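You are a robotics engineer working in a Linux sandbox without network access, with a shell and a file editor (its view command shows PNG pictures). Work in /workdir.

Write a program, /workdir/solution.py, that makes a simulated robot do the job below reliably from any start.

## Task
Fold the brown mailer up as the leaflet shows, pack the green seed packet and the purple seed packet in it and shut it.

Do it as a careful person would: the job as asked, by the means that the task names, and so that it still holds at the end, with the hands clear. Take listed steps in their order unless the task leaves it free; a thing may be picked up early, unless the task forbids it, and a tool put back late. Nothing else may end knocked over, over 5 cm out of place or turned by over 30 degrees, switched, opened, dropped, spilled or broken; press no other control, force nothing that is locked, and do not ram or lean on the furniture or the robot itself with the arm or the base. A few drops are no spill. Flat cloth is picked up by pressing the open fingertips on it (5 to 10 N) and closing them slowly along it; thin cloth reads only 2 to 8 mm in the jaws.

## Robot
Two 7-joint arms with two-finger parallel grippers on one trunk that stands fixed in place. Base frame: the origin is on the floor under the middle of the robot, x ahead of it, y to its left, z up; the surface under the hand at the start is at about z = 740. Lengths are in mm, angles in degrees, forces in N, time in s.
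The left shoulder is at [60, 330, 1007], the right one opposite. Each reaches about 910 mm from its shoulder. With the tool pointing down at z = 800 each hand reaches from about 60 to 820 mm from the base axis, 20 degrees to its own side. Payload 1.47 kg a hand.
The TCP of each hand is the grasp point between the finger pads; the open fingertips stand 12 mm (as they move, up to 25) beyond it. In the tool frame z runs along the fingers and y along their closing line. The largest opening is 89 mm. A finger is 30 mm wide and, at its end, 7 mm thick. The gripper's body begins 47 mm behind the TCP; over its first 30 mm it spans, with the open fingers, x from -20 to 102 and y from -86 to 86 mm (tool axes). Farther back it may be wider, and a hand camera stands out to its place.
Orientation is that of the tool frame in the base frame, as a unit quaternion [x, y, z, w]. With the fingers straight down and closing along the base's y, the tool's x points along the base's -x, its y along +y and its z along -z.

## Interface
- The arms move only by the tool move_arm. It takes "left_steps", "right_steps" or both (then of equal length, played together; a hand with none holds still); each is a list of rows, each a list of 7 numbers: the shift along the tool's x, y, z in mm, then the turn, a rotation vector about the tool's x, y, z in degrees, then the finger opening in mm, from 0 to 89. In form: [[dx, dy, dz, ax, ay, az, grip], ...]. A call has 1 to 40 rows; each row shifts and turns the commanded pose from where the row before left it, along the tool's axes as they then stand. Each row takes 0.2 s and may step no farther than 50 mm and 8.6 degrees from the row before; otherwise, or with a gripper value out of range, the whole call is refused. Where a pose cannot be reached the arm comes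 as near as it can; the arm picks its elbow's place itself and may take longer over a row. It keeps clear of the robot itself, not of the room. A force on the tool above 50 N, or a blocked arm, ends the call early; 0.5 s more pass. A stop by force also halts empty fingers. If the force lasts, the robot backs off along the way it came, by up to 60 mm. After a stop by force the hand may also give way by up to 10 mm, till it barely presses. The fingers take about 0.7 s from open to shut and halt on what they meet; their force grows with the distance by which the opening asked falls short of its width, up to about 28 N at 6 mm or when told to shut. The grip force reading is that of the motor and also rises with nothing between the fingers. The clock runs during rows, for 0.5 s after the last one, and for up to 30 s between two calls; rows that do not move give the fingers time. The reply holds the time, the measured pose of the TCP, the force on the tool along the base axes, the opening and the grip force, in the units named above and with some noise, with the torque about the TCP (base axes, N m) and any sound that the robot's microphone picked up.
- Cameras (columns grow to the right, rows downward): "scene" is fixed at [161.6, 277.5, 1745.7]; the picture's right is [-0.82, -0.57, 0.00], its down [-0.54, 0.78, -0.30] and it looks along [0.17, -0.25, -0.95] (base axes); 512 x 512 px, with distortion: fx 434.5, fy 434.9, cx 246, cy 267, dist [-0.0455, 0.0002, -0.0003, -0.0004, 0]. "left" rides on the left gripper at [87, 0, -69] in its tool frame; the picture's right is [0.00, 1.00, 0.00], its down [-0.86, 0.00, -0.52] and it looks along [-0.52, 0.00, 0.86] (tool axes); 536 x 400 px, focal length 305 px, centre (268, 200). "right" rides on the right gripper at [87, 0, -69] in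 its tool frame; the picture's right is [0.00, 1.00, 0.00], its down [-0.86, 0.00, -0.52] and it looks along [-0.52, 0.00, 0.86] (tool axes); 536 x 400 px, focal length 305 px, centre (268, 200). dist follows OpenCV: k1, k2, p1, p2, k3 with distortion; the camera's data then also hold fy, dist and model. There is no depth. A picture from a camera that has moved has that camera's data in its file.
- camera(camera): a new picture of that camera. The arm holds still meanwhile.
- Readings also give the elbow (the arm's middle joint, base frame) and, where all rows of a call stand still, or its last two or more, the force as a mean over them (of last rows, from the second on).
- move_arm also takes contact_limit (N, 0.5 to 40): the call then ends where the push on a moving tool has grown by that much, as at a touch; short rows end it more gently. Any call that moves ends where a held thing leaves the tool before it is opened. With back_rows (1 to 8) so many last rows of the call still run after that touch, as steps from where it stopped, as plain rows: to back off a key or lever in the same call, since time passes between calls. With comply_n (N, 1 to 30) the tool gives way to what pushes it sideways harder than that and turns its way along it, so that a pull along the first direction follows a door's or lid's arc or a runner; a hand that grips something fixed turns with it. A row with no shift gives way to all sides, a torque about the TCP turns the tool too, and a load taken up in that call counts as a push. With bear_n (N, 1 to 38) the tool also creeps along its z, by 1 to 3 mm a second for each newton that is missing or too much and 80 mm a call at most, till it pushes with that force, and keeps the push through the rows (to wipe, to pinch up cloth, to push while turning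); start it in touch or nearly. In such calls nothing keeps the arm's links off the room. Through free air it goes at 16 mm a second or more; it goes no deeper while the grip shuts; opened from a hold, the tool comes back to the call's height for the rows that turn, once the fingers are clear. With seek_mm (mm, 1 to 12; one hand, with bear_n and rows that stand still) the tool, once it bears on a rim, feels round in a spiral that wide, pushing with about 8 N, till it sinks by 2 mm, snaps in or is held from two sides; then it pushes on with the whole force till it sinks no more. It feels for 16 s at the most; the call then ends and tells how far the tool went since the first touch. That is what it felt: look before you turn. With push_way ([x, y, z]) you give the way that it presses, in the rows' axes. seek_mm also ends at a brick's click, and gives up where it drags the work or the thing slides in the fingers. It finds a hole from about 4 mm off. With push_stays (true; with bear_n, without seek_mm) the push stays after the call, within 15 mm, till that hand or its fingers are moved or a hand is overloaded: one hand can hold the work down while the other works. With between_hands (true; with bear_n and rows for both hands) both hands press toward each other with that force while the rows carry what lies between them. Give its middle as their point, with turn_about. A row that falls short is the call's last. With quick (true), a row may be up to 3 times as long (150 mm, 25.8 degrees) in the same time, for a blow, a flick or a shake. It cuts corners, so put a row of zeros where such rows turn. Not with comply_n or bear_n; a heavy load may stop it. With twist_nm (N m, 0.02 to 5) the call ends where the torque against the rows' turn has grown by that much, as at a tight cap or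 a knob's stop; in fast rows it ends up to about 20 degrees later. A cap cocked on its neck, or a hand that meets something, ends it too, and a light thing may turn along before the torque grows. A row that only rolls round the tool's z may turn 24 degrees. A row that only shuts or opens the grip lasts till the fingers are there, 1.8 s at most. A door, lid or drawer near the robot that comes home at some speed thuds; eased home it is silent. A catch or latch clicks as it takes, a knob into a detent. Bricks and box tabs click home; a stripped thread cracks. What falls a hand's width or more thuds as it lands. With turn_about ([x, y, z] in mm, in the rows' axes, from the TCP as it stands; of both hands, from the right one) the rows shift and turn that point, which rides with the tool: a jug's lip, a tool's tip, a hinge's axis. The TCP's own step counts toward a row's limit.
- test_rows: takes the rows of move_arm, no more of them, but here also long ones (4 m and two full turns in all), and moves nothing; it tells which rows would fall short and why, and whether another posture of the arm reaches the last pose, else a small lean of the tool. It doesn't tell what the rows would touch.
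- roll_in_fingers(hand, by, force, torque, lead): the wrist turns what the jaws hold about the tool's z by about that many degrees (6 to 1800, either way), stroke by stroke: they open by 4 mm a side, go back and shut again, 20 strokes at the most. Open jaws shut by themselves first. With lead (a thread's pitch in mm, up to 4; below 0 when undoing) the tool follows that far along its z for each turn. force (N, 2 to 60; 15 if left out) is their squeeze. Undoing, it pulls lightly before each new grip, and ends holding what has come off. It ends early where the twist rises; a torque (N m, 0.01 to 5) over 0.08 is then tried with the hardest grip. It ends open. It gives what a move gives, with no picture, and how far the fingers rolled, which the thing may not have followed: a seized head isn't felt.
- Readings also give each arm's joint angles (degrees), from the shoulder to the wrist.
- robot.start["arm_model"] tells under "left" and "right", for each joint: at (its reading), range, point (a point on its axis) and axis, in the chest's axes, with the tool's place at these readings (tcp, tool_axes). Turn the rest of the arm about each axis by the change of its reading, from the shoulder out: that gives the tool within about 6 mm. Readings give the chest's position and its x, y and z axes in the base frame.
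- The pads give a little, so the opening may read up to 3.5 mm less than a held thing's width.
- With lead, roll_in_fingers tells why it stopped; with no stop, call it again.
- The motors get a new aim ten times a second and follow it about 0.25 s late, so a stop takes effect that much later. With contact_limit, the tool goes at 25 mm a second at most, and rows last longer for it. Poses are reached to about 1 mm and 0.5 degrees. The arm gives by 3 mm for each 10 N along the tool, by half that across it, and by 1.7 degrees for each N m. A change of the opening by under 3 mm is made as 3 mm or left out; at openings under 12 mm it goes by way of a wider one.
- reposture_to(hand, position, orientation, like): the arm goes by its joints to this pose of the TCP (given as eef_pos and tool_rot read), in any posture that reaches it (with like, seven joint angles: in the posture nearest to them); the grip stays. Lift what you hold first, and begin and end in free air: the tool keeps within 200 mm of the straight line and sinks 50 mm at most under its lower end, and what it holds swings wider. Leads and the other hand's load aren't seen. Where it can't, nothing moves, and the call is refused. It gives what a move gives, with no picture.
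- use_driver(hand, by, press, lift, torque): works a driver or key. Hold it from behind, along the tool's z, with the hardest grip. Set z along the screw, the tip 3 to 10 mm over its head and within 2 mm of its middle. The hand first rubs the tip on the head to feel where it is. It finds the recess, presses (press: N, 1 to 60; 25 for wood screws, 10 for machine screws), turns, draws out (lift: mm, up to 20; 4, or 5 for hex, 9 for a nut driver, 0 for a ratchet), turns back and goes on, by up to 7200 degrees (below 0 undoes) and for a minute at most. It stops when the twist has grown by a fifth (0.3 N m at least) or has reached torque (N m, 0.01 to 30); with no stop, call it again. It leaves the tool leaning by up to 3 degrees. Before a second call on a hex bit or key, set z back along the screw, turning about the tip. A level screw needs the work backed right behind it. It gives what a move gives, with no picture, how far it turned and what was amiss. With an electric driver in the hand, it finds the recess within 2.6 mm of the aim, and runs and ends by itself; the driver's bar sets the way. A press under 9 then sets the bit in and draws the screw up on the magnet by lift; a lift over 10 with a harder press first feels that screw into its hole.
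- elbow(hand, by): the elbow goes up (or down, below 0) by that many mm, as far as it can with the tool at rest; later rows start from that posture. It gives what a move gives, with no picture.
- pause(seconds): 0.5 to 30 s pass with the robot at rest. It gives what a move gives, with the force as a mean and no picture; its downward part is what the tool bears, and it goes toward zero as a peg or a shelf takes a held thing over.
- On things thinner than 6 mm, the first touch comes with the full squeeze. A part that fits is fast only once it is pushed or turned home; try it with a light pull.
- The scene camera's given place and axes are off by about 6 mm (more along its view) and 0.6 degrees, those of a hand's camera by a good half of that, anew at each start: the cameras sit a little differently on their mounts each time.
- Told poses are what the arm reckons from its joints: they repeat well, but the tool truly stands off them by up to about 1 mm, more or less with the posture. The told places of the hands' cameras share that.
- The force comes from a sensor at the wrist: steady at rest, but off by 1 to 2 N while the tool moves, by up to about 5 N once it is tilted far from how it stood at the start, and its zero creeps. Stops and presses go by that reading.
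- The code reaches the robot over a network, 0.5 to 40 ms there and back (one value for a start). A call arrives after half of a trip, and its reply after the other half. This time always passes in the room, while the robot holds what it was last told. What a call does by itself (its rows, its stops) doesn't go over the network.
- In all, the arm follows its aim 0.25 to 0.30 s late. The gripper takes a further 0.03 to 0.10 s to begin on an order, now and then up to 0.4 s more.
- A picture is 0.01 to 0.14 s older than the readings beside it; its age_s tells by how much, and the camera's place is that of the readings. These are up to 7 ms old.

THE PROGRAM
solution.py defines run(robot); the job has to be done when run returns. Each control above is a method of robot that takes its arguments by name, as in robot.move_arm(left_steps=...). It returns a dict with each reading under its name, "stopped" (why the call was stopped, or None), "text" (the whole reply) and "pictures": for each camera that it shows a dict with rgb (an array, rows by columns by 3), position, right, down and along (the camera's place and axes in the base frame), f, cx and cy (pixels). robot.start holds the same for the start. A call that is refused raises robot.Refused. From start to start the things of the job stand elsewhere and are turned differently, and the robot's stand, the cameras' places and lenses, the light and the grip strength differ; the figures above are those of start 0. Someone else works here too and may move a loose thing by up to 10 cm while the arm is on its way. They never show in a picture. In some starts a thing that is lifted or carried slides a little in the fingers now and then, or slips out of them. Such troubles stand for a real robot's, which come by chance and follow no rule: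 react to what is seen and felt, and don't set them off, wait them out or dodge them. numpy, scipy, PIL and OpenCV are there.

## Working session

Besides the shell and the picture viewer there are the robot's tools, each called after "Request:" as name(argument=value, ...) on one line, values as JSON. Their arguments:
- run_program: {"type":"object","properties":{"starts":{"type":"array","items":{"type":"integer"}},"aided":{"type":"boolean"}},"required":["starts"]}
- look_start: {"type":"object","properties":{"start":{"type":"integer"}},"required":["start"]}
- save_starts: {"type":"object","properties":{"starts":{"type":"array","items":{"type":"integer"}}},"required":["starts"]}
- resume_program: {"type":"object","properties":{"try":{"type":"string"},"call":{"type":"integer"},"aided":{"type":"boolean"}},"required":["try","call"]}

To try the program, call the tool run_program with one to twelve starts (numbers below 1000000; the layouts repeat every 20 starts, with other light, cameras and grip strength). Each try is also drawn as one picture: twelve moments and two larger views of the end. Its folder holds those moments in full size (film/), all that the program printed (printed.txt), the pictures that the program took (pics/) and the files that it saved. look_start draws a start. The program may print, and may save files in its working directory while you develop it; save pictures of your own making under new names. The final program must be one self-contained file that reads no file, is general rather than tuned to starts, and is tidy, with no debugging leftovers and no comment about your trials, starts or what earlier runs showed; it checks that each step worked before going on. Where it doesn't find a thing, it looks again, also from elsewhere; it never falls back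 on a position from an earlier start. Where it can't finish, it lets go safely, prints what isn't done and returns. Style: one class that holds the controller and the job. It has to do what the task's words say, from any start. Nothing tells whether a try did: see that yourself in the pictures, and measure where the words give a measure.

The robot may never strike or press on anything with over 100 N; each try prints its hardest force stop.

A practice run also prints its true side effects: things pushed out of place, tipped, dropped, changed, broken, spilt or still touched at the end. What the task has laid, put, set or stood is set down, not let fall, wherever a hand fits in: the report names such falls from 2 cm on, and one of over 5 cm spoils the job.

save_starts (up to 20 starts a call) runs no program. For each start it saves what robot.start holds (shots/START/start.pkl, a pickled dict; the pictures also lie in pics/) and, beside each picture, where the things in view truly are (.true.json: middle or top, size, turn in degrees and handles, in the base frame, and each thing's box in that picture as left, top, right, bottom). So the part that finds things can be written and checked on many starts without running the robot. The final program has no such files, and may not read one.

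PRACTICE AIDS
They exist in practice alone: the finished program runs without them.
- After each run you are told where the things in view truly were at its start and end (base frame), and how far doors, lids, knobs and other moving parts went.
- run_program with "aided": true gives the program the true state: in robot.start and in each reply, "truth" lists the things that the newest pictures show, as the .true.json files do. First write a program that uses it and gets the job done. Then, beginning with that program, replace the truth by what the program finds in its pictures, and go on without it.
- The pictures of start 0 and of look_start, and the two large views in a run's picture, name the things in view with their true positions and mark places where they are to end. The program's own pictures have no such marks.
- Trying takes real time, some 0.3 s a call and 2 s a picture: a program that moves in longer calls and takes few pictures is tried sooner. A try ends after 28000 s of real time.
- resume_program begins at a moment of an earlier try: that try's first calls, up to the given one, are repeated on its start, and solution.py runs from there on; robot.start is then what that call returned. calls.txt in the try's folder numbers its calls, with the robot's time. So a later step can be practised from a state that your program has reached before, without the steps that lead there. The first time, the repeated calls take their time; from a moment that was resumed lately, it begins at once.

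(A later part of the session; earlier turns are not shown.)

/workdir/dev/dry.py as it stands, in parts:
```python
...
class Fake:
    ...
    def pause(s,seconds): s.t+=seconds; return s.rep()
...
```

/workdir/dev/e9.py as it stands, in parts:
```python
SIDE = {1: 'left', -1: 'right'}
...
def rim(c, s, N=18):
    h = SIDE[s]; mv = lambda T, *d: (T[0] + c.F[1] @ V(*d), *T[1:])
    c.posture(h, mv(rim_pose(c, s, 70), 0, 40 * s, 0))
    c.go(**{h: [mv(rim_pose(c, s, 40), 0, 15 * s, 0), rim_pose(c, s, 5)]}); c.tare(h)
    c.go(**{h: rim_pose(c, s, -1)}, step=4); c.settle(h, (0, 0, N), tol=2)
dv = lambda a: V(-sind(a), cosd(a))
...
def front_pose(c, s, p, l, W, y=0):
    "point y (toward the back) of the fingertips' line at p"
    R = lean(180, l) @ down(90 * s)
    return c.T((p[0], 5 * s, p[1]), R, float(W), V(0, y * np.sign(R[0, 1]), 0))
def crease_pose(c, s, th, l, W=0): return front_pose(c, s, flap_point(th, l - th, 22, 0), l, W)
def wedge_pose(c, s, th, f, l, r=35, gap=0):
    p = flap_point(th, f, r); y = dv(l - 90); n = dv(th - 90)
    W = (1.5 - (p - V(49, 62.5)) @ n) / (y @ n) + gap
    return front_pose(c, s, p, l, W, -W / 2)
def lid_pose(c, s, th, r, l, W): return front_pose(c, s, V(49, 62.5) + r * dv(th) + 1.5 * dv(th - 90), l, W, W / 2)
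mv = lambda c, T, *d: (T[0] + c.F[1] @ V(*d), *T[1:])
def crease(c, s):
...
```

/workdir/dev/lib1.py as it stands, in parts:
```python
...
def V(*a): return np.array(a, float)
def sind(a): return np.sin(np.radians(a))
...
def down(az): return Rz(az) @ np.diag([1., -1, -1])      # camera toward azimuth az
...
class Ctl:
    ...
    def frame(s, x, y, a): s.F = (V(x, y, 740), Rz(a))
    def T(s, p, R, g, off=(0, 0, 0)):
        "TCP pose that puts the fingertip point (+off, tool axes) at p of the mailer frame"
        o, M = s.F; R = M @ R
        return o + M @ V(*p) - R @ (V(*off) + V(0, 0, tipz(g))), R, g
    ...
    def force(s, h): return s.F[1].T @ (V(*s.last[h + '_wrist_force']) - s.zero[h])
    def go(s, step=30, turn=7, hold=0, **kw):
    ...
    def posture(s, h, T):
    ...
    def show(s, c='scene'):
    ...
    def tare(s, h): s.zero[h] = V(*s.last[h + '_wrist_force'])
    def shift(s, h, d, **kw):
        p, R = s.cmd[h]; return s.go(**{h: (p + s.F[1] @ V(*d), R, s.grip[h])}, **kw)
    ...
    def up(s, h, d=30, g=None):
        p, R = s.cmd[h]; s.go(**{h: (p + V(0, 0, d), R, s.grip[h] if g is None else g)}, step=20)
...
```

```bash
cd /workdir; cat dev/geom.py dev/model.py dev/e9.py dev/mk.sh dev/dry.py
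```

```text
# ---- hand envelope: boxes (centre, half sizes, rotation) in the tool frame
def hand_boxes(w, wrist=True):
    t = tipz(w); I = np.eye(3); B = []
    def bar(a, b, hx, hy):
        a, b = V(*a), V(*b); d = b - a; L = np.linalg.norm(d); z = d / L
        x = V(1, 0, 0) if abs(z[0]) < 1e-6 else np.cross(V(0, 1, 0), z); y = np.cross(z, x)
        return ((a + b) / 2, V(hx, hy, L / 2), np.column_stack([x, y, z]))
    for s in (-1, 1):
        B.append((V(0, s * (w / 2 + 3), t - 20), V(15.5, 3, 20), I))
        B.append((V(0, s * (w / 2 + 6), t - 26), V(15.5, 6, 18), I))
        B.append(bar((0, s * (w / 2 + 9), t - 44), (0, s * (w / 2 + 28), t - 63), 15, 7))
        B.append(bar((0, s * (w / 2 + 9), t - 44), (0, s * 20, -76), 14, 6))
        k = np.interp(w, [0, 45, 89], [46, 65, 79]), np.interp(w, [0, 45, 89], [-38, -50, -68])
        B.append(bar((0, s * (w / 2 + 24), t - 61), (0, s * (k[0] + 3), k[1]), 7, 6))
        B.append(bar((0, s * k[0], k[1] + 4), (0, s * 40, -88), 7, 6))
    B.append((V(4, 0, -70), V(25, 50, 23), I))
    B.append((V(1, 0, -122), V(35, 48, 30), I))
    B.append((V(-46, 0, -101), V(13, 17, 22), I))
    B.append((V(88, 0, -84), V(15, 15, 15), Ry(-31)))
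    B.append(bar((30, 0, -125), (80, 0, -95), 6, 6))
    if wrist: B.append((V(0, 0, -215), V(38, 38, 65), I))
    return B
_G = np.array([(a, b, c) for a in np.linspace(-1, 1, 5) for b in np.linspace(-1, 1, 5) for c in np.linspace(-1, 1, 7) if max(abs(a), abs(b), abs(c)) == 1])
def place(B, p, R): return [(p + R @ c, h, R @ M) for c, h, M in B]
def points(B): return np.vstack([c + (_G * h) @ M.T for c, h, M in B])
def sdf(B, P):
    out = []
    for c, h, M in B:
        q = np.abs((P - c) @ M) - h
        out.append((np.linalg.norm(np.maximum(q, 0), axis=1) + np.minimum(q.max(1), 0)).min())
    return np.array(out)
def gap(Ta, Tb):
    A = place(hand_boxes(Ta[2]), *Ta[:2]); B = place(hand_boxes(Tb[2]), *Tb[:2])
    return min(sdf(A, points(B)).min(), sdf(B, points(A)).min())
# ---- the blank: name -> (parent, hinge point, hinge axis, outline) in flat coordinates (u, v)
def blank():
    P = {'base': (None, None, None, [(-49, -78.5), (49, -78.5), (49, 78.5), (-49, 78.5)]),
         'FW': ('base', (-49, 0), (0, 1), [(-49, -75), (-49, 75), (-109, 75), (-109, -75)]),
         'BW': ('base', (49, 0), (0, -1), [(49, -75), (110, -75), (110, 75), (49, 75)]),
         'lid': ('BW', (110, 0), (0, -1), [(110, -67), (204.5, -67), (204.5, 67), (110, 67)]),
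         'TF': ('lid', (204.5, 0), (0, -1), [(204.5, -61), (240, -61), (252, -55), (257.5, -42), (257.5, 42), (252, 55), (240, 61), (204.5, 61)])}
    for n, s in (('L', 1), ('R', -1)):
        m = lambda pts: [(u, s * v) for u, v in pts]
        ear = [(52, 75), (52, 114), (55, 118), (91, 118), (105, 97), (106, 75)]
        P[n + 'FE'] = ('FW', (0, s * 75), (s, 0), m([(-u, v) for u, v in ear]))
        P[n + 'BE'] = ('BW', (0, s * 75), (s, 0), m(ear))
        P[n + 'OW'] = ('base', (0, s * 78.5), (s, 0), m([(-49.5, 78.5), (49.5, 78.5), (49.5, 139.5), (-49.5, 139.5)]))
        P[n + 'WT'] = (n + 'OW', (0, s * 139.5), (s, 0), m([(-45.5, 139.5), (45.5, 139.5), (45.5, 146), (-45.5, 146)]))
        P[n + 'IW'] = (n + 'WT', (0, s * 146), (s, 0), m([(-45.5, 146), (45.5, 146), (42, 204), (-42, 204)]))
        P[n + 'LW'] = ('lid', (0, s * 67), (s, 0), m([(113, 67), (114, 77), (122, 91), (135, 102), (155, 113), (180, 113), (197, 67)]))
    return P
BLANK = blank()
def fold(ang):
    "name -> (R, t) taking flat points (u, v, z) to the folded state"
    X = {}
    for n, (par, h, ax, _) in BLANK.items():
        if par is None: X[n] = (np.eye(3), np.zeros(3)); continue
        M = Rot.from_rotvec(V(*ax, 0) * ang.get(n, 0), degrees=True).as_matrix(); h = V(*h, 1.5); R, t = X[par]
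        X[n] = (R @ M, R @ (h - M @ h) + t)
    return X
def panel_points(n, d=4):
    o = np.array(BLANK[n][3], np.float32); lo, hi = o.min(0), o.max(0)
    g = [(u, v) for u in np.arange(lo[0], hi[0], d) for v in np.arange(lo[1], hi[1], d) if cv2.pointPolygonTest(o, (float(u), float(v)), False) > 0]
    for a, b in zip(o, np.roll(o, -1, 0)):
        g += [tuple(a + (b - a) * k) for k in np.arange(0, 1, d / 2 / np.linalg.norm(b - a))]
    g = np.array(g, float); return np.c_[g, np.full(len(g), 1.5)]
PTS = {n: panel_points(n) for n in BLANK}
def clearance(T, ang):
    "distance of a hand (TCP pose in the mailer frame) from each panel and the table"
    B = place(hand_boxes(T[2]), *T[:2]); out = {}
    for n, (R, t) in fold(ang).items():
        d = sdf(B, PTS[n] @ R.T + t); out[n] = (round(d.min() - 1.5, 1), int(d.argmin()))
    out['table'] = (round(points(B)[:, 2].min(), 1), 0)
    return out
def draw(Ts, ang, views=((180, 0), (90, 0), (180, 89), (215, 30)), s=1.25, c=(0, 0, 100), size=(420, 380)):
    faces = []
    for n, (R, t) in fold(ang).items():
        o = np.array(BLANK[n][3], float); faces.append((np.c_[o, np.full(len(o), 1.5)] @ R.T + t, (90, 150, 200)))
    for T, col in zip(Ts, ((200, 120, 120), (120, 200, 120), (120, 120, 200))):
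        for cc, h, M in place(hand_boxes(T[2]), *T[:2]):
            for k in range(3):
                for sg in (-1, 1):
                    q = np.roll(np.array([(sg, -1, -1), (sg, 1, -1), (sg, 1, 1), (sg, -1, 1)]), k, 1)
                    faces.append((cc + (q * h) @ M.T, col))
    ims = []
    for az, el in views:
        e = V(cosd(az) * cosd(el), sind(az) * cosd(el), sind(el)); r = V(-sind(az), cosd(az), 0); up = np.cross(e, r)
        im = np.full((size[1], size[0], 3), 255, np.uint8)
        for P, col in sorted(faces, key=lambda f: f[0].mean(0) @ e):
            q = np.c_[size[0] / 2 + (P - c) @ r * s, size[1] / 2 - (P - c) @ up * s].astype(np.int32)
            ov = im.copy(); cv2.fillPoly(ov, [q], col); im = cv2.addWeighted(ov, .6, im, .4, 0); cv2.polylines(im, [q], True, tuple(int(x * .5) for x in col), 1)
        ims.append(im)
    return np.hstack(ims)
SIDE = {1: 'left', -1: 'right'}
def pinch_fw(c, s, v=45):
    h = SIDE[s]; R = lean(90 * s, 15) @ down(90 * s)
    c.posture(h, c.T((-53, (v + 25) * s, 120), R, 36))
    c.go(**{h: [c.T((-53, (v + 12) * s, 75), R, 36), c.T((-53, v * s, 28), R, 36), c.T((-49, v * s, 28), R, 14)]}); c.tare(h)
    c.go(**{h: (*c.cmd[h], 0)}, hold=3)
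    c.settle(h, (0, 0, 8), C=(0, 0, .28))
def ear_pose(c, s, w, e, r=None):
    "w: -1 front, +1 back"
    R = lean(90 * s, 45) @ down(180)
    if e <= 90 and r is None: r = 34; a = r * sind(e) - 1.5 * cosd(e) - 15
    else: r = r or np.interp(e, (90, 130), (22, 30)); a = r * sind(e) - 1.5 * cosd(e) + 15
    b = r * cosd(e) + 1.5 * sind(e)
    return c.T((w * (49 - a), s * (75 + b + 4.2), 10), R, 0)
def ear(c, s, w, top=165, wait=0):
    h = SIDE[s]; at = lambda e: ear_pose(c, s, w, e); mv = lambda T, *d: (T[0] + c.F[1] @ V(*d), *T[1:])
    T = mv(at(0), w * 26, 0, 0)
    c.go(**{h: [mv(T, 0, 25 * s, 70), T]}); c.tare(h)
    c.go(**{h: [at(e) for e in range(0, 91, 10)]}, step=10); c.show(h)
    c.go(**{h: [at(e) for e in range(95, top - 14, 10)]}, step=10); c.show(h)
    c.go(**{h: at(top)}, step=10); c.show(h)
    if wait: c.r.pause(seconds=wait); c.show(h)
    c.go(**{h: [at(e) for e in range(top - 10, 94, -10)] + [mv(at(95), 0, 15 * s, 5), mv(at(95), 0, 60 * s, 70)]}, step=15); c.show(h)
def carry(c, h, x, y, a):
    c.shift(h, (0, 0, 3))
    p, R = c.cmd[h]; o, M = c.F; c.frame(x, y, a); o2, M2 = c.F
    c.go(**{h: (o2 + M2 @ M.T @ (p - o), M2 @ M.T @ R, 0)}, step=15)
    c.settle(h, (0, 0, 8), C=(0, 0, .28))
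def unpinch(c, s):
    h = SIDE[s]; c.shift(h, (0, 0, 2))
    c.go(**{h: (*c.cmd[h], 30)}, hold=3); c.shift(h, (0, 20 * s, 90))


def wing_pose(c, s, e, give=0):
    R = lean(90 * s, 55) @ down(180)
    if e <= 90: r = 34; a = r * sind(e) - 1.5 * cosd(e) - 15
    else: r = np.interp(e, (90, 130), (22, 30)); a = r * sind(e) - 1.5 * cosd(e) + 15
    b = r * cosd(e) + 1.5 * sind(e)
    return c.T((49 - a - 5 * cosd(e) * (e > 15) + give, s * (67 + b + 3.4), 102), R, 0)
def wing(c, s, top=165, wait=10):
    h = SIDE[s]; at = lambda e: wing_pose(c, s, e); mv = lambda T, *d: (T[0] + c.F[1] @ V(*d), *T[1:])
    T = mv(at(0), 14, 0, 0)
    c.posture(h, mv(T, 0, 90 * s, 60))
    c.go(**{h: [mv(T, 0, 40 * s, 10), T]}); c.tare(h)
    for rg in (range(0, 46, 15), range(55, 91, 7), range(95, 136, 10), range(145, top + 1, 10)):
        c.go(**{h: [at(e) for e in rg]}, step=10); c.show(h)
    if wait: c.r.pause(seconds=wait)
    c.go(**{h: [at(e) for e in range(top - 10, 94, -10)] + [mv(at(95), 0, 15 * s, 5), mv(at(95), 0, 80 * s, 50)]}, step=15); c.show(h)
def rim_pose(c, s, dz=0): return c.T((-5, 86.5 * s, 62 + dz), lean(90 * s, 20) @ down(90 * s), 60)
def rim(c, s, N=18):
    h = SIDE[s]; mv = lambda T, *d: (T[0] + c.F[1] @ V(*d), *T[1:])
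    c.posture(h, mv(rim_pose(c, s, 70), 0, 40 * s, 0))
    c.go(**{h: [mv(rim_pose(c, s, 40), 0, 15 * s, 0), rim_pose(c, s, 5)]}); c.tare(h)
    c.go(**{h: rim_pose(c, s, -1)}, step=4); c.settle(h, (0, 0, N), tol=2)
dv = lambda a: V(-sind(a), cosd(a))
def flap_point(th, f, r, out=1.5): return V(49, 62.5) + 94.5 * dv(th) + r * dv(th + f) + out * dv(th + f - 90)
def front_pose(c, s, p, l, W, y=0):
    "point y (toward the back) of the fingertips' line at p"
    R = lean(180, l) @ down(90 * s)
    return c.T((p[0], 5 * s, p[1]), R, float(W), V(0, y * np.sign(R[0, 1]), 0))
def crease_pose(c, s, th, l, W=0): return front_pose(c, s, flap_point(th, l - th, 22, 0), l, W)
def wedge_pose(c, s, th, f, l, r=35, gap=0):
    p = flap_point(th, f, r); y = dv(l - 90); n = dv(th - 90)
    W = (1.5 - (p - V(49, 62.5)) @ n) / (y @ n) + gap
    return front_pose(c, s, p, l, W, -W / 2)
def lid_pose(c, s, th, r, l, W): return front_pose(c, s, V(49, 62.5) + r * dv(th) + 1.5 * dv(th - 90), l, W, W / 2)
mv = lambda c, T, *d: (T[0] + c.F[1] @ V(*d), *T[1:])
def crease(c, s):
    h = SIDE[s]; T = crease_pose(c, s, 0, 0, 40)
    c.posture(h, mv(c, T, 0, 40 * s, 80)); c.go(**{h: [mv(c, T, 0, 0, 50), T]}); c.tare(h)
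    c.go(**{h: (*c.cmd[h], 0)}, hold=3)
    c.go(**{h: [crease_pose(c, s, -60 * k, 55 * k) for k in np.linspace(0, 1, 9)[1:]]}, step=15); c.show(h)
    c.r.pause(seconds=3)
    c.go(**{h: [crease_pose(c, s, t, 55) for t in range(-50, 1, 10)]}, step=15)
    c.go(**{h: (*c.cmd[h], 30)}, hold=2); p, R = c.cmd[h]; c.go(**{h: (p - 50 * R[:, 2], R, 30)}); c.show(h)
    T = lid_pose(c, s, -25, 82, -15, 0); T = mv(c, T, 12, 0, 0)
    c.go(**{h: [(mv(c, T, -90, 0, 110)[0], T[1], 0), mv(c, T, 10, 0, 80), T]})
    c.go(**{h: [mv(c, lid_pose(c, s, t, 82, -15, 0), 6 * cosd(t), 0, 3) for t in range(-15, 61, 15)]}, step=15); c.show(h)
    c.go(**{h: [mv(c, lid_pose(c, s, t, 82, -15, 0), 6 * cosd(t), 0, 3) for t in range(45, 14, -15)]}, step=15); c.shift(h, (10, 0, 40)); c.show(h)
def shut(c, s):
    h = SIDE[s]; at = lambda *k, **kw: wedge_pose(c, s, *k, **kw)
    T = at(30, 62, -20, gap=14)
    c.go(**{h: [mv(c, T, 0, 0, 25), T]}); c.tare(h); c.show(h)
    for k in ((33, 75, -14), (37, 88, -5), (42, 100, 5), (47, 110, 14), (54, 111, 22), (61, 108, 29), (66, 104, 33, 30)):
        c.go(**{h: at(*k)}, step=6, turn=4); print(k); c.show(h)
    c.go(**{h: [lid_pose(c, s, 66, 62, 33, 55), lid_pose(c, s, 70, 65, 22, 70), lid_pose(c, s, 76, 70, 10, 70), lid_pose(c, s, 83, 75, 0, 70)]}, step=6, turn=4); c.show(h)
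    c.go(**{h: lid_pose(c, s, 88, 80, 0, 70)}, step=4); c.show(h)
    for i in range(4):
        c.shift(h, (0, 0, -2), step=2); c.show(h)
        if c.force(h)[2] > 14: break
    c.up(h, 60); c.show(h); c.r.pause(seconds=10); c.show(h)
def run(robot):
    c = Ctl(robot); c.frame(432, 114.5, 14.5)
    if c.dry: c.posture('right', c.T((0, -170, 160), down(180), 0)); rim(c, 1)
    c.verbose = False; crease(c, -1); c.r.pause(seconds=1); c.verbose = not c.dry
    shut(c, -1)
#!/bin/sh
cd /workdir; cat dev/lib1.py dev/geom.py dev/model.py dev/${1:-e1}.py > solution.py
"""dry.py EXP [func]: runs an experiment on a fake robot (kinematics only)"""
import sys, pickle, numpy as np
src=''.join(open(f'/workdir/dev/{n}.py').read() for n in ('lib1','geom','model',sys.argv[1]))
G={}; exec(src,G); Rot=G['Rot']; V=G['V']
class Fake:
    dry=True
    def __init__(s):
        st=pickle.load(open('/workdir/shots/7/start.pkl','rb')); s.start=st; s.t=0
        s.P={h:[V(*st[h+'_eef_pos']),Rot.from_quat(st[h+'_tool_rot']).as_matrix(),89.] for h in G['HANDS']}
        s.arm={h:G['Arm'](st['arm_model'][h],V(0,0,1007)) for h in G['HANDS']}; s.q={h:V(*st[h+'_joint angles']) for h in G['HANDS']}; s.n=0
    def track(s,h):
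        q,e=s.arm[h].ik(*s.P[h][:2],s.q[h]); s.q[h]=q; m=np.minimum(q-s.arm[h].lim[:,0],s.arm[h].lim[:,1]-q)
        if e>1 or m.min()<8: print('   IK',h,s.n,s.P[h][0],q,round(e,1))
    def rep(s):
        d={'stopped':None,'text':'','time_s':s.t}
        for h,(p,R,g) in s.P.items():
            d.update({h+'_eef_pos':p,h+'_tool_rot':Rot.from_matrix(R).as_quat(),h+'_width':g,h+'_wrist_force':[0,0,0],h+'_wrist_torque':[0,0,0],h+'_joint angles':[0]*7,h+'_finger_force':0})
        return d
    def move_arm(s,left_steps=None,right_steps=None,**k):
        for h,rows in (('left',left_steps),('right',right_steps)):
            for r in rows or []:
                p,R,g=s.P[h]; s.P[h]=[p+R@V(*r[:3]),R@Rot.from_rotvec(r[3:6],degrees=True).as_matrix(),r[6]]
            if rows: s.track(h)
        s.n+=1; s.t+=.5+.2*len(left_steps or right_steps); return s.rep()
    def reposture_to(s,hand,position,orientation,like=None):
        s.P[hand][:2]=V(*position),Rot.from_quat(orientation).as_matrix(); s.t+=3; s.q[hand]=V(*like); s.n+=1; return s.rep()
    def pause(s,seconds): s.t+=seconds; return s.rep()
    def camera(s,camera): return {'pictures':{camera:None}}
G['run'](Fake())
```

```bash
cd /workdir; cat dev/e3.py; echo ------; sed -n 1,96p dev/e7.py | sed -n 30,96p; echo -----; sed -n 55,78p dev/e8.py; cat dev/bik.py
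```

```text
def lift(c, h, e, n, hinge, axis, R, top, N, W=89, roll=0):
    "e: edge point; n: outward normal; hinge point and axis"
    n = V(*n, 0); off = c.padoff(R, W, n); e = V(*e, 0)
    c.go(**{h: [c.T(e + 6 * n + V(0, 0, 30), R, W, off), c.T(e + 6 * n + V(0, 0, 4), R, W, off)]}); c.tare(h)
    c.shift(h, (0, 0, -5), step=3); c.settle(h, (0, 0, 2.5), C=(0, 0, .28), tol=1)
    c.shift(h, -6 * n, step=3)
    v = c.verbose; c.verbose = False; log = []
    for i in range(0 if c.dry else 10):
        F = c.force(h); f = F @ n - .5 * max(0, F[2]); log.append(F)
        if f > N - .7: break
        c.shift(h, -n * min(2, (N - f) * .6) + V(0, 0, np.clip(.2 * (F[2] - 2), -.5, .5)))
    c.verbose = v; print('push', *log)
    p, Q = c.cmd[h]; o, M = c.F; d = e - V(*hinge, 0); ax = V(*axis, 0)
    t0 = M.T @ (p + Q @ (V(*off) + V(0, 0, tipz(W))) - o); Q = M.T @ Q
    def at(a):
        A = Rot.from_rotvec(ax * a, degrees=True); cut = 0
        return c.T(t0 + A.apply(d * (1 - cut / np.linalg.norm(d))) - d + V(0, 0, 1), Rot.from_rotvec(-ax * np.interp(a, (10, 35), (0, roll)), degrees=True).as_matrix() @ Q, W, off)
    for a0, a1 in ((0, top),):
        if a0 < top:
            c.go(**{h: [at(a) for a in np.linspace(a0, min(a1, top), 5)[1:]]}, step=20); c.show(h)
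            if np.linalg.norm(c.force(h)) < .6 and not c.dry: raise SystemExit
def fw(c):
    RL = lean(0, 45) @ down(0); RR = lean(180, 2.5) @ down(90)
    c.posture('right', c.T((-75, -30, 150), RR, 89))
    c.posture('left', c.T((60, 0, 150), RL, 89))
    c.hold('left', (42, 0), RL, 89, 25)
    lift(c, 'right', (-109, -30), (-1, 0), (-49, -30), (0, 1), RR, 48, 11)
    c.show('right')
    def at(a, W=24, r=47):
        b = 20; R = lean(180, b) @ down(90); off = c.padoff(R, W, (-1, 0, 0)); v = np.interp(a, (60, 120), (-30, 0))
        if a < 70: p = V(-49 - 60 * cosd(a), v, 60 * sind(a)) + 12 * V(sind(b), 0, -cosd(b))
        else: p = V(-49 - 1.5 * sind(a) - r * cosd(a), v, 1.5 - 1.5 * cosd(a) + r * sind(a))
        return c.T(p, R, W, off)
    c.shift('right', (-34, 0, -8), step=10); c.locate('right')
    T = at(15, 50); c.go(right=[(T[0] + V(-8, 0, 0), *T[1:]), T], step=8)
    c.go(right=[at(a, 50) for a in range(15, 71, 5)] + [at(a) for a in range(75, 141, 5)], step=8); c.show('right')
    for a in range(145, 162, 4):
        c.go(right=at(a), step=8); c.show('right')
        if np.linalg.norm(c.force('right')) > 18: break
    c.r.pause(seconds=30); c.show('right')
    c.go(right=[at(b) for b in range(a, 69, -10)], step=10); c.show('right')
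    c.up('right', 80); c.release('left', 80); c.show('right')
SIDE = {1: 'left', -1: 'right'}
def bw0(c, s=-1):
    A, B = SIDE[s], SIDE[-s]
    RL = lean(0, 45) @ down(0); R = down(-90 * s)
    c.hold(B, (75, 0), RL, 89, 15)
    c.go(**{A: [c.T((-51, 0, 100), R, 30), c.T((-51, 0, 30), R, 30)]}); c.tare(A)
    c.go(**{A: (*c.cmd[A], 0)}, hold=3)
    p, Q = c.cmd[A]
    at = lambda a: (p + c.F[1] @ V(98 - 98 * cosd(a), 0, 98 * sind(a)), Q, 0)
    c.go(**{A: [at(a) for a in range(5, 61, 5)]}, step=15, hold=3); c.show(A)
    c.go(**{A: [at(a) for a in range(55, -1, -5)]}, step=15)
    c.release(B, 60); c.show(A)
def bw(c, s=-1):
    A, B = SIDE[s], SIDE[-s]
    RL = lean(90 * s, 25) @ down(90 * s); R = lean(0, 20) @ down(90 * s); back = c.padoff(R, 24, (-1, 0, 0))
    def at(a, r=123, v=95):
        pt = lambda r: (49 + r * cosd(a) + 1.5 * sind(a), v * s, 1.5 + r * sind(a) - 1.5 * cosd(a))
        if a < 72: return c.T(pt(143), R, 0, V(*back) + V(0, 0, -20))
        return c.T(pt(r), R, 0, V(*back) * np.interp(a, (72, 110), (1, .5)))
    T = at(12); up = lambda T, x, z: (T[0] + c.F[1] @ V(x, 0, z), *T[1:])
    c.go(**{B: [c.T((150, 0, 150), lean(0, 20) @ down(0), 0), up(T, 12, 100), up(T, 12, 0), T]}); c.tare(B)
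    c.go(**{B: at(20)}); c.show(B)
    c.go(**{A: (*c.cmd[A], 30)}, hold=3); c.up(A, 80)
    c.posture(A, c.T((0, 172 * s, 130), RL, 60))
    c.hold(A, (0, 172 * s), RL, 60, 18)
    for rg in (range(20, 51, 5), range(55, 81, 5), range(85, 111, 5)):
        c.go(**{B: [at(a) for a in rg]}, step=15); c.show(B)
        if np.linalg.norm(c.force(B)) < .7 and not c.dry: raise SystemExit
    c.go(**{B: [at(a, np.interp(a, (110, 135), (123, 47)), np.interp(a, (110, 130), (95, 15))) for a in range(110, 141, 5)]}, step=15); c.show(B)
    for a in range(145, 162, 4):
        c.go(**{B: at(a, 47, 15)}, step=8); c.show(B)
        if np.linalg.norm(c.force(B)) > 12: break
    for i in range(3): c.r.pause(seconds=30); c.show(B)
    c.go(**{B: [at(b, 47, 15) for b in range(a, 129, -10)] + [at(b, 47 + (130 - b) * 2, 15) for b in range(120, 73, -9)]}, step=15); c.show(B)
    c.shift(B, (30, 0, 100)); c.release(A, 80); c.show(B)
def run(robot):
    c = Ctl(robot); c.frame(343, 143, 3)
    bw0(c); bw(c)
------
def chain(t,b):
    p=[V(78.5,1.5)]; 
    for L,a in ((61,t),(6.5,t+b/2),(58,t+b)): p.append(p[-1]+L*D(a))
    return p
FING=np.array([(0,0),(6,0),(12,8),(12,40),(35,60),(25,68),(0,40)],float)
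def fingers(tip,l,W):
    y=D(-l); h=D(90-l)      # y outward, h toward the body ; tip = inner finger's tip centre
    inner=[tip+(3-a)*y+b*h for a,b in FING]; outer=[tip+(3+W+a)*y+b*h for a,b in FING]
    c=tip+(3+W/2)*y; t=tipz(W)+47
    body=[c+a*y+b*h for a,b in ((-50,t),(50,t),(50,t+70),(-50,t+70))]
    return [np.array(x) for x in (inner,outer,body)]
def unpinch(c, s):
    h = SIDE[s]; c.shift(h, (0, 0, 2))
    c.go(**{h: (*c.cmd[h], 30)}, hold=3); c.shift(h, (0, 20 * s, 90))

def key(t, b, r, l, W=None):
    p = chain(t, b); f = t + b; n = D(f - 90); tip = p[2] + r * D(f)
    I = np.vstack([x[:3] for x in fingers(tip, l, 0)[:2 if W == 0 else 1]])
    tip = tip + n * (1.5 - ((I - p[2]) @ n).min())
    if W is None: W = (80.5 - tip[0]) * cosd(l) - (64 - tip[1]) * sind(l) - 3
    return tip, l, W
KA = [(25,15,40),(45,15,40),(65,15,40),(85,15,38),(90,35,38),(90,60,38),(90,85,38),(90,100,38)]
KB = [(55,45,35,0,60),(70,60,35,0,60),(85,75,35,0,66),(90,92,35,0,66),(90,108,36,0,60),(90,120,40,0,46),(90,132,44,-2),(90,145,47,-5),(90,158,48,-7)]
def side(c, s, u=-16):
    h, o = SIDE[s], SIDE[-s]
    def pose(tip, l, W):
        R = lean(90 * s, l) @ down(180)
        return c.T((u, tip[0] * s, tip[1]), R, float(W), c.padoff(R, W + 6, (0, -s, 0)))
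    c.go(**{h: [pose((220, 100), 45, 0), pose((220, 26), 45, 0)]}); c.tare(h)
    p, R = c.cmd[o]; O, M = c.F; piv = O + M @ V(0, -78.5 * s, 0)
    def tilt(a):
        A = M @ Rx(a * s) @ M.T
        return piv + A @ (p - piv) + V(0, 0, 2 * (a > 0)), A @ R, 0
    c.go(**{o: tilt(10)}, turn=3)
    c.go(**{h: pose((187, 26), 45, 0)}, step=10)
    c.go(**{o: tilt(0), h: pose(*key(*KA[0], 45, 0))}, turn=3); c.settle(o, (0, 0, 12), C=(0, 0, .28)); c.show(h)
    for k in (KA[1:4], KA[4:6], KA[6:]):
        c.go(**{h: [pose(*key(*x, 45, 0)) for x in k]}, step=10); c.show(h)
    c.r.pause(seconds=5)
    c.go(**{h: [pose(*key(*x, 45, 0)) for x in KA[-2:3:-1]] + [pose((130, 95), 45, 0), pose((170, 130), 45, 0)]}, step=15); c.show(h)
    c.posture(h, pose((160, 160), 0, 60))
    roll(c, s, u)
def roll(c, s, u=-16):
    h = SIDE[s]
    def pose(tip, l, W):
        R = lean(90 * s, l) @ down(180)
        return c.T((u, tip[0] * s, tip[1]), R, float(W), c.padoff(R, W + 6, (0, -s, 0)))
    c.go(**{h: pose((145, 88), 0, 60)}); c.tare(h); c.verbose = not c.dry
    c.go(**{h: [pose(*key(*k)) for k in KB[:5]]}, step=10); c.show(h)
    for k in KB[5:]: c.go(**{h: pose(*key(*k))}, step=8, turn=4); c.show(h)
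    mid = lambda v, l: (c.T((u, v * s, 18), lean(90 * s, l) @ down(180), 14)[:2] + (0,))
    c.go(**{h: (*c.cmd[h], 0)}, hold=3); c.show(h)
    for v, l in ((73.5, -3.5), (75, 0)):
        c.go(**{h: mid(v, l)}, turn=2, hold=1); c.show(h)
    c.go(**{h: (*c.cmd[h], 25)}, hold=3); c.show(h)
    c.up(h, 70); c.show(h)
def seat(c, s):
    h = SIDE[s]; R = down(180)
    c.go(**{h: c.T((-10, 74 * s, 80), R, 0)}, hold=3); c.tare(h)
    c.go(**{h: c.T((-10, 74 * s, 65), R, 0)}, step=8)
    c.settle(h, (0, 0, 22), C=(0, 0, .3), tol=2); print([k for k in c.last if 'left' not in k and 'right' not in k])
    c.up(h, 60); c.show(h)
def run(robot):
    c = Ctl(robot); c.frame(432, 115, 15)
    if c.dry: c.posture('left', c.T((0, 170, 160), down(180), 0)); pinch_fw(c, -1, 40)
    c.grip['right'] = 0
    roll(c, 1); c.verbose = False; seat(c, 1); c.show('right')
-----
def flap_point(th, f, r):
    d = lambda a: V(-sind(a), cosd(a))
    return V(49, 62.5) + 94.5 * d(th) + r * d(th + f) + 1.5 * d(th + f - 90)
def tuck_pose(c, s, th, f, r=42):
    u, z = flap_point(th, f, r); a = th + f
    return c.T((u + 15 * np.clip((90 - a) / 10, -1, 1), 10 * s, z), down(0), 0)
def shut(c, s):
    h = SIDE[s]; at = lambda *k: tuck_pose(c, s, *k); mv = lambda T, *d: (T[0] + c.F[1] @ V(*d), *T[1:])
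    T = mv(at(0, 0, 38), 15, 0, 0)
    c.posture(h, mv(T, 0, 90 * s, 50)); c.go(**{h: [mv(T, 0, 0, 40), T]}); c.tare(h)
    c.go(**{h: [at(t, 0, 38) for t in range(0, 41, 10)]}, step=15); c.show(h)
    c.go(**{h: [at(t, 0, 38) for t in range(50, 71, 10)]}, step=15); c.show(h)
    c.go(**{h: [at(75, 3, 36), at(80, 5, 30), at(85, 8, 30), at(85, 16, 40)]}, step=10); c.show(h)
    for k in ((85, 35), (83, 55), (78, 70), (70, 84), (62, 96), (56, 104), (54, 110, 40), (60, 104, 38), (66, 99, 36)):
        c.go(**{h: at(*k)}, step=6, contact_limit=10); print(k); c.show(h)
        if c.last['stopped']: break
    c.shift(h, (-15, 0, 0)); c.show(h); c.up(h, 70); c.show(h)
def run(robot):
    c = Ctl(robot); c.frame(432, 115, 15)
    if c.dry: c.posture('left', c.T((0, 170, 160), down(180), 0)); pinch_fw(c, -1, 40)
    c.grip['right'] = 0; c.verbose = False
    rim(c, 1); unpinch(c, -1); c.shift('right', (0, -80, 60))
    wing(c, -1, wait=3); c.r.pause(seconds=1); c.verbose = not c.dry
    shut(c, -1)
def rotvec(ax, q):
    K = np.zeros(ax.shape[:-1] + (3, 3)); K[..., 0, 1], K[..., 0, 2], K[..., 1, 2] = -ax[..., 2], ax[..., 1], -ax[..., 0]; K -= np.swapaxes(K, -1, -2)
    return np.eye(3) + sind(q)[..., None, None] * K + (1 - cosd(q))[..., None, None] * (K @ K)
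def bfk(a, q):
    n = len(q); R, t = np.tile(np.eye(3), (n, 1, 1)), np.zeros((n, 3)); P, A = [], []
    for j in range(7):
        M = rotvec(a.ax[j], q[:, j] - a.at[j]); P.append(R @ a.pt[j] + t); A.append(R @ a.ax[j])
        t = P[-1] - (R @ M) @ a.pt[j]; R = R @ M
    return R @ a.tcp + t, R @ a.R0, np.stack(P, 1), np.stack(A, 1)
def bik(a, p, R, q=None, n=25):
    if q is None:
        w = p - R[:, :, 2] * 250; az = np.degrees(np.arctan2(w[:, 1] - a.pt[0][1], w[:, 0] - a.pt[0][0]))
        q = np.zeros((len(p), 7)); q[:, 0] = az * a.ax[0][2]; q[:, 3] = 110; q[:, 5] = 70
        _, X, _, A = bfk(a, q); x0, x1 = X[:, :, 0], R[:, :, 0]
        q[:, 6] = np.degrees(np.arctan2((np.cross(x0, x1) * A[:, 6]).sum(1), (x0 * x1).sum(1)))
    q = q.copy(); J6 = [0, 1, 3, 4, 5, 6]
    for it in range(n):
        x, X, P, A = bfk(a, q)
        e = np.c_[(p - x) / 300, Rot.from_matrix(R @ np.swapaxes(X, 1, 2)).as_rotvec()]
        J = np.concatenate([np.cross(A, x[:, None] - P) / 300, A], 2)[:, J6]
        d = np.degrees(np.linalg.solve(J @ np.swapaxes(J, 1, 2) + 1e-3 * np.eye(6), J @ e[..., None])[..., 0])
        q[:, J6] += d * np.minimum(1, 20 / (np.abs(d).max(1) + 1e-9))[:, None]
        q[:, :6] = np.clip(q[:, :6], a.lim[:6, 0], a.lim[:6, 1])
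    return q, np.linalg.norm(e, axis=1) * 300, P
```

View /workdir/start0/pics/000_scene.png

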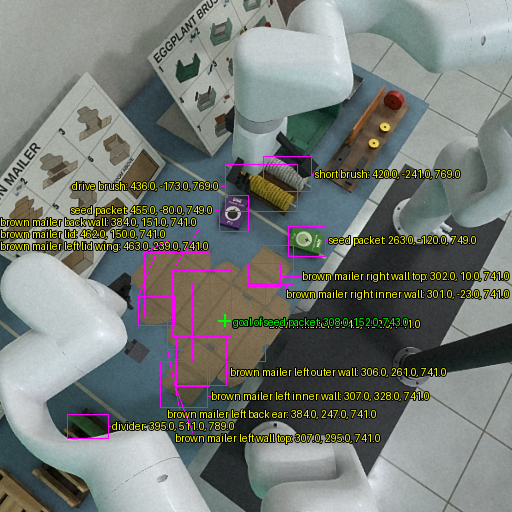

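```bash
cd /workdir; python - <<'E'
s=open('dev/e9.py').read()
i=s.index('def crease(c, s):')
s=s[:i]+'''def crease(c, s):
    h = SIDE[s]; T = crease_pose(c, s, 0, 0, 40)
    c.posture(h, mv(c, T, 0, 40 * s, 80)); c.go(**{h: [mv(c, T, 0, 0, 50), T]}); c.tare(h)
    c.go(**{h: (*c.cmd[h], 0)}, hold=3)
    c.verbose = not c.dry
    for ks in ((.1, .2), (.3, .4), (.5, .6), (.7, .8), (.9, 1)):
        c.go(**{h: [crease_pose(c, s, -85 * k, 25 * k) for k in ks]}, step=15, contact_limit=12); c.show(h)
        if c.last['stopped']: raise SystemExit
    c.verbose = False
    c.r.pause(seconds=3)
    c.go(**{h: [crease_pose(c, s, t, 25) for t in range(-75, -34, 10)]}, step=15)
    c.go(**{h: (*c.cmd[h], 30)}, hold=2); p, R = c.cmd[h]; c.go(**{h: (p - 50 * R[:, 2], R, 30)}); c.show(h)
def run(robot):
    c = Ctl(robot); c.frame(432, 114.5, 14.5)
    if c.dry: c.posture('right', c.T((0, -170, 160), down(180), 0)); rim(c, 1)
    c.verbose = False; crease(c, -1); c.r.pause(seconds=1); c.show('scene')
'''
open('dev/e10.py','w').write(s)
E
python dev/dry.py e10; sh dev/mk.sh e10
```

```text
(no output)
```

Request:
resume_program(try="035", call=379, aided=true)

```text
refused: try: one of 024_start7, 025_start7, 026_start7, 027_start7, 028_start7, 029_start7, 030_start7, 031_start7, 032_start7, 033_start7, 034_start7, 035_start7
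```

Request:
resume_program(try="035_start7", call=379, aided=true)

```text
start 7: the program ran to its end; ended at 614 s after 20 calls; force stops 0; side effects: seed box left side is still touched; seed box left roll is still touched; picture: runs/036_start7/film.png
truly, at the start (base frame, mm): brown mailer middle [341.0, 143.0, 741.0], turned -88.0 degrees; seed packet middle [246.0, -74.0, 749.0], turned -6.0 degrees; brown mailer inside top [345.0, 143.0, 743.0], turned -88.0 degrees; seed packet middle [463.0, -40.0, 749.0], turned -101.0 degrees; drive brush middle [436.0, -173.0, 769.0], turned -90.0 degrees; brown mailer left back ear middle [416.0, 242.0, 741.0], turned to 0.0 degrees (shut 90.0, open 0.0); brown mailer left lid wing middle [495.0, 238.0, 741.0], turned to 0.0 degrees (shut 90.0, open 0.0); brown mailer left wall top middle [336.0, 286.0, 741.0], turned to -0.0 degrees (shut 90.0, open 0.0); brown mailer left inner wall middle [335.0, 319.0, 741.0], turned to -0.0 degrees (shut 90.0, open 0.0); brown mailer left outer wall middle [337.0, 252.0, 741.0], turned to -0.0 degrees (shut 90.0, open 0.0); short brush middle [420.0, -241.0, 769.0], turned -90.0 degrees; divider middle [395.0, 511.0, 789.0], turned 0.0 degrees; roller rest middle [420.0, -206.0, 747.0], turned -90.0 degrees; brown mailer back wall middle [421.0, 146.0, 741.0], turned to -0.0 degrees (shut 90.0, open 0.0); brown mailer lid middle [499.0, 149.0, 741.0], turned to -0.0 degrees (shut 90.0, open 0.0); brown mailer right inner wall middle [348.0, -33.0, 741.0], turned to -0.0 degrees (shut 90.0, open 0.0)
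truly, at the end (base frame, mm): brown mailer middle [433.0, 114.0, 741.0], turned -75.0 degrees; seed packet middle [246.0, -74.0, 749.0], turned -6.0 degrees; brown mailer inside top [436.0, 115.0, 743.0], turned -75.0 degrees; seed packet middle [463.0, -40.0, 749.0], turned -101.0 degrees; brown mailer left wall top middle [414.0, 186.0, 802.0], turned to 93.9 degrees (shut 90.0, open 0.0); brown mailer left outer wall middle [413.0, 190.0, 772.0], turned to 90.2 degrees (shut 90.0, open 0.0); brown mailer left inner wall middle [415.0, 183.0, 772.0], turned to 85.4 degrees (shut 90.0, open 0.0); brown mailer left front ear middle [387.0, 180.0, 771.0], turned to 90.0 degrees (shut 90.0, open 0.0); brown mailer left back ear middle [440.0, 193.0, 770.0], turned to 90.1 degrees (shut 90.0, open 0.0); brown mailer tuck flap middle [522.0, 137.0, 904.0], turned to 59.7 degrees (shut 90.0, open 0.0); brown mailer left lid wing middle [472.0, 191.0, 854.0], turned to 95.3 degrees (shut 90.0, open 0.0); brown mailer front wall middle [385.0, 102.0, 772.0], turned to 89.7 degrees (shut 90.0, open 0.0); brown mailer back wall middle [480.0, 126.0, 772.0], turned to 90.6 degrees (shut 90.0, open 0.0); brown mailer lid middle [506.0, 133.0, 841.0], turned to -36.1 degrees (shut 90.0, open 0.0); brown mailer right lid wing middle [505.0, 65.0, 854.0], turned to 93.8 degrees (shut 90.0, open 0.0); brown mailer right wall top middle [451.0, 41.0, 803.0], turned to 83.9 degrees (shut 90.0, open 0.0)
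truly, parts that move: brown mailer left back ear turns from 90 (shut) to 0 (open) degrees: 0 at the start, 0 to 90.2 on the way, 90.1 at the end; brown mailer left lid wing turns from 90 (shut) to 0 (open) degrees: 0 at the start, 0 to 95.4 on the way, 95.3 at the end; brown mailer left wall top turns from 90 (shut) to 0 (open) degrees: -0 at the start, -0 to 94 on the way, 93.9 at the end; brown mailer left inner wall turns from 90 (shut) to 0 (open) degrees: -0 at the start, -0 to 85.4 on the way, 85.4 at the end; brown mailer left outer wall turns from 90 (shut) to 0 (open) degrees: -0 at the start, -0 to 90.4 on the way, 90.2 at the end; brown mailer back wall turns from 90 (shut) to 0 (open) degrees: -0 at the start, -0 to 90.6 on the way, 90.6 at the end; brown mailer lid turns from 90 (shut) to 0 (open) degrees: -0 at the start, -81.9 to 6.9 on the way, -36.1 at the end; brown mailer right inner wall turns from 90 (shut) to 0 (open) degrees: -0 at the start, -0 to 95.3 on the way, 95.3 at the end
597s r tip[ 73.6  -4.3 175.6] e[-0.8  0.6  1.1] F[-2.8 -0.3  0.8] w3.0 
   T BW=86 FW=90 LBE=90 LFE=90 LIW=85 LLW=95 LOW=90 LWT=94 RLW=94 RWT=84 TF=16 at=(433.0, 114.0, 742.0, 15.0, 0) lid=-9
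599s r tip[ 97.8  -4.2 165.9] e[-0.1  0.7  3.6] F[-2.4 -0.2  3.8] w3.0 
   T BW=85 TF=38 at=(433.0, 114.0, 741.0, 15.0, 0) lid=-24
600s r tip[118.1  -4.4 147.2] e[1.2 0.5 4.2] F[-1.1 -0.7  3.5] w2.7 
   T BW=86 TF=62 lid=-43
602s r tip[130.8  -4.5 122.8] e[1.5 0.4 4.4] F[ 0.1 -0.1  3. ] w2.7 
   T BW=88 TF=85 lid=-62
604s r tip[136.   -4.5  95. ] e[2.  0.4 4.5] F[1.8 1.  2.4] w2.7 
   T BW=89 RBE=89 TF=107 lid=-81
   T BW=91 TF=60 lid=-36
   T
```

```bash
cd /workdir; tail -3 runs/036_start7/calls.txt; ls runs/036_start7 runs/036_start7/film; python - <<'E'
s=open('dev/e10.py').read()
i=s.index('def run(robot):')
s=s[:i]+'''def push_lid(c, s, t0=-36, t1=70):
    h = SIDE[s]
    def at(t, gap=0):
        l = np.interp(t, (-40, 40), (-15, 0))
        r = 82; p = V(49, 62.5) + r * dv(t) + (1.5 + gap) * dv(t - 90)
        return front_pose(c, s, p, l, 0, -6)
    def at(t, gap=0):
        l = np.interp(t, (-40, 20), (-50, 0)); p = V(49, 62.5) + 80 * dv(t) + (1.5 + gap) * dv(t - 90)
        return front_pose(c, s, p, l, 0, -6)
    T = at(t0, 12); p, R, g = T
    c.go(**{h: [(c.cmd[h][0] + V(0, 0, 30), c.cmd[h][1], 0), (p - 70 * R[:, 2], R, 0), T]}); c.tare(h); c.verbose = not c.dry
    for rg in (range(t0, 0, 12), range(0, 40, 12), np.linspace(45, t1, 3)):
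        c.go(**{h: [at(t) for t in rg]}, step=15); c.show(h)
    c.verbose = False
    c.go(**{h: [at(t) for t in range(t1 - 10, 14, -12)]}, step=15); c.shift(h, (10, 0, 40)); c.show(h)
def shut(c, s):
    h = SIDE[s]; at = lambda *k, **kw: wedge_pose(c, s, *k, **kw)
    T = at(32, 60, -20, gap=14)
    c.go(**{h: [mv(c, T, 0, 0, 35), T]}); c.tare(h); c.show(h); c.verbose = not c.dry
    for k in ((33, 75, -14), (37, 88, -5), (42, 100, 3), (47, 110, 10), (54, 111, 15), (61, 108, 18), (66, 104, 20, 30)):
        c.go(**{h: at(*k)}, step=6, turn=4); print(k); c.show(h)
    c.verbose = False
def press(c, s):
    h = SIDE[s]; c.verbose = not c.dry
    c.go(**{h: [lid_pose(c, s, 66, 50, 20, 75), lid_pose(c, s, 70, 55, 14, 75), lid_pose(c, s, 76, 65, 7, 75), lid_pose(c, s, 83, 75, 0, 70)]}, step=6, turn=4); c.show(h)
    c.go(**{h: lid_pose(c, s, 88, 80, 0, 70)}, step=4); c.show(h)
    for i in range(4):
        c.shift(h, (0, 0, -2), step=2); c.show(h)
        if c.force(h)[2] > 14: break
    c.up(h, 60); c.show(h); c.r.pause(seconds=10); c.show(h)
def run(robot):
    c = Ctl(robot); c.frame(433, 114, 15)
    if c.dry: c.posture('right', c.T((0, -170, 160), down(180), 0)); rim(c, 1); crease(c, -1)
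    c.verbose = False; push_lid(c, -1); shut(c, -1); press(c, -1); c.show('scene')
'''
open('dev/e11.py','w').write(s)
E
python dev/dry.py e11; sh dev/mk.sh e11
```

```text
397 612.2 s camera
398 613.8 s pause
399 613.8 s camera
runs/036_start7:
calls.txt
film
film.png
pics
printed.txt
solution.py

runs/036_start7/film:
00_552s.png
01_552s.png
02_581s.png
03_581s.png
04_581s.png
05_612s.png
06_612s.png
07_614s.png
08_614s.png
09_614s.png
10_614s.png
11_614s.png
   IK right 15 [558.6 142.5 871.5] [ 34.1  78.4  17.3  15.4   1.6 127.8 122.5] 148.6
   IK right 16 [514.8 130.7 899.4] [ 39.1  72.1  10.5  15.4   2.3 116.1 120.6] 42.7
   IK right 17 [443.2 111.5 892.3] [ 49.3 107.7   0.4  -1.   -0.8 152.7 123.5] 491.3
   IK right 18 [415.3 104.1 855.5] [ 50.7 114.3   0.   -1.   -0.1 157.3 125.6] 543.9
   IK right 19 [457.3 115.3 900.4] [ 48.3 105.7   0.1  -1.   -0.1 150.  123.2] 470.3
   IK right 20 [467.  117.9 940.4] [ 47.7  99.4   0.   -1.   -0.  146.6 122.7] 419.7
   IK right 21 [435.2 109.4 890.5] [ 44.   98.1   0.1  -1.   15.1 140.7 129.2] 275.1
   IK right 22 [428.5 107.6 887.9] [ 45.3 103.7  -0.2  -1.   13.6 147.8 131.1] 375.8
(33, 75, -14)
   IK right 23 [423.7 106.3 879.6] [ 47.7 109.   -0.7  -1.    7.7 153.9 129.7] 477.5
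(37, 88, -5)
   IK right 24 [419.9 105.3 870.3] [ 50.7 113.1  -1.3  -1.   -1.6 157.6 124.7] 552.7
(42, 100, 3)
   IK right 25 [417.2 104.6 862.2] [ 54.  116.   -1.8  -1.  -13.4 158.7 117.1] 601.9
(47, 110, 10)
   IK right 26 [412.6 103.4 852.9] [ 57.2 116.   -1.4  -1.  -23.1 156.9 110.8] 607.4
(54, 111, 15)
   IK right 27 [409.2 102.5 843.4] [ 59.6 116.   -0.7  -1.  -29.2 154.9 107. ] 606.1
(61, 108, 18)
   IK right 28 [404.3 101.1 841.2] [ 61.5 116.   -0.2  -1.  -33.5 153.7 104.3] 606.3
(66, 104, 20, 30)
   IK right 29 [376.1  93.6 831.6] [ 56.9 116.    3.6  -1.   -9.6 159.7 121. ] 550.2
   IK right 30 [370.6  92.1 825.2] [ 55.1 116.    1.4  -1.   -3.8 159.9 125.8] 547.3
   IK right 31 [370.6  92.1 823.2] [ 54.2 116.    0.6  -1.   -1.5 159.8 127.5] 546.3
   IK right 32 [370.6  92.1 821.2] [ 53.9 116.    0.2  -1.   -0.6 159.7 128.2] 545.2
   IK right 33 [370.6  92.1 819.2] [ 53.7 116.    0.1  -1.   -0.2 159.5 128.5] 544.1
   IK right 34 [370.6  92.1 817.2] [ 53.7 116.    0.   -1.   -0.1 159.4 128.6] 543.0
   IK right 35 [370.6  92.1 877.2] [ 53.7 114.8  -0.   -1.   -0.  163.3 128.6] 564.4
```

```bash
cd /workdir; python - <<'E'
s=open('dev/e11.py').read()
i=s.index('def push_lid'); j=s.index('def shut')
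s=s[:i]+'''def push_lid(c, s, t0=-36, t1=70):
    h = SIDE[s]
    def at(t, gap=0):
        p = V(49, 62.5) + 80 * dv(t) + 1.5 * dv(t - 90)
        if t < 0: p[0] = 49 - 94.5 * sind(t) + 1.5
        return c.T((p[0] + 15.5 + gap, 0, p[1]), down(0), 0)
    T = at(t0, 12); p, R, g = T
    c.go(**{h: [(c.cmd[h][0] + V(0, 0, 70), c.cmd[h][1], 0), (p + V(0, 0, 90), R, 0), T]}); c.tare(h); c.verbose = not c.dry
    for rg in (range(t0, 0, 12), range(0, 40, 12), np.linspace(45, t1, 3)):
        c.go(**{h: [at(t) for t in rg]}, step=15); c.show(h)
    c.verbose = False
    c.go(**{h: [at(t) for t in range(t1 - 10, 14, -12)]}, step=15); c.shift(h, (10, 0, 50)); c.show(h)
'''+s[j:]
open('dev/e11.py','w').write(s)
E
python dev/dry.py e11; sh dev/mk.sh e11
```

```text
(33, 75, -14)
(37, 88, -5)
(42, 100, 3)
(47, 110, 10)
(54, 111, 15)
(61, 108, 18)
(66, 104, 20, 30)
```

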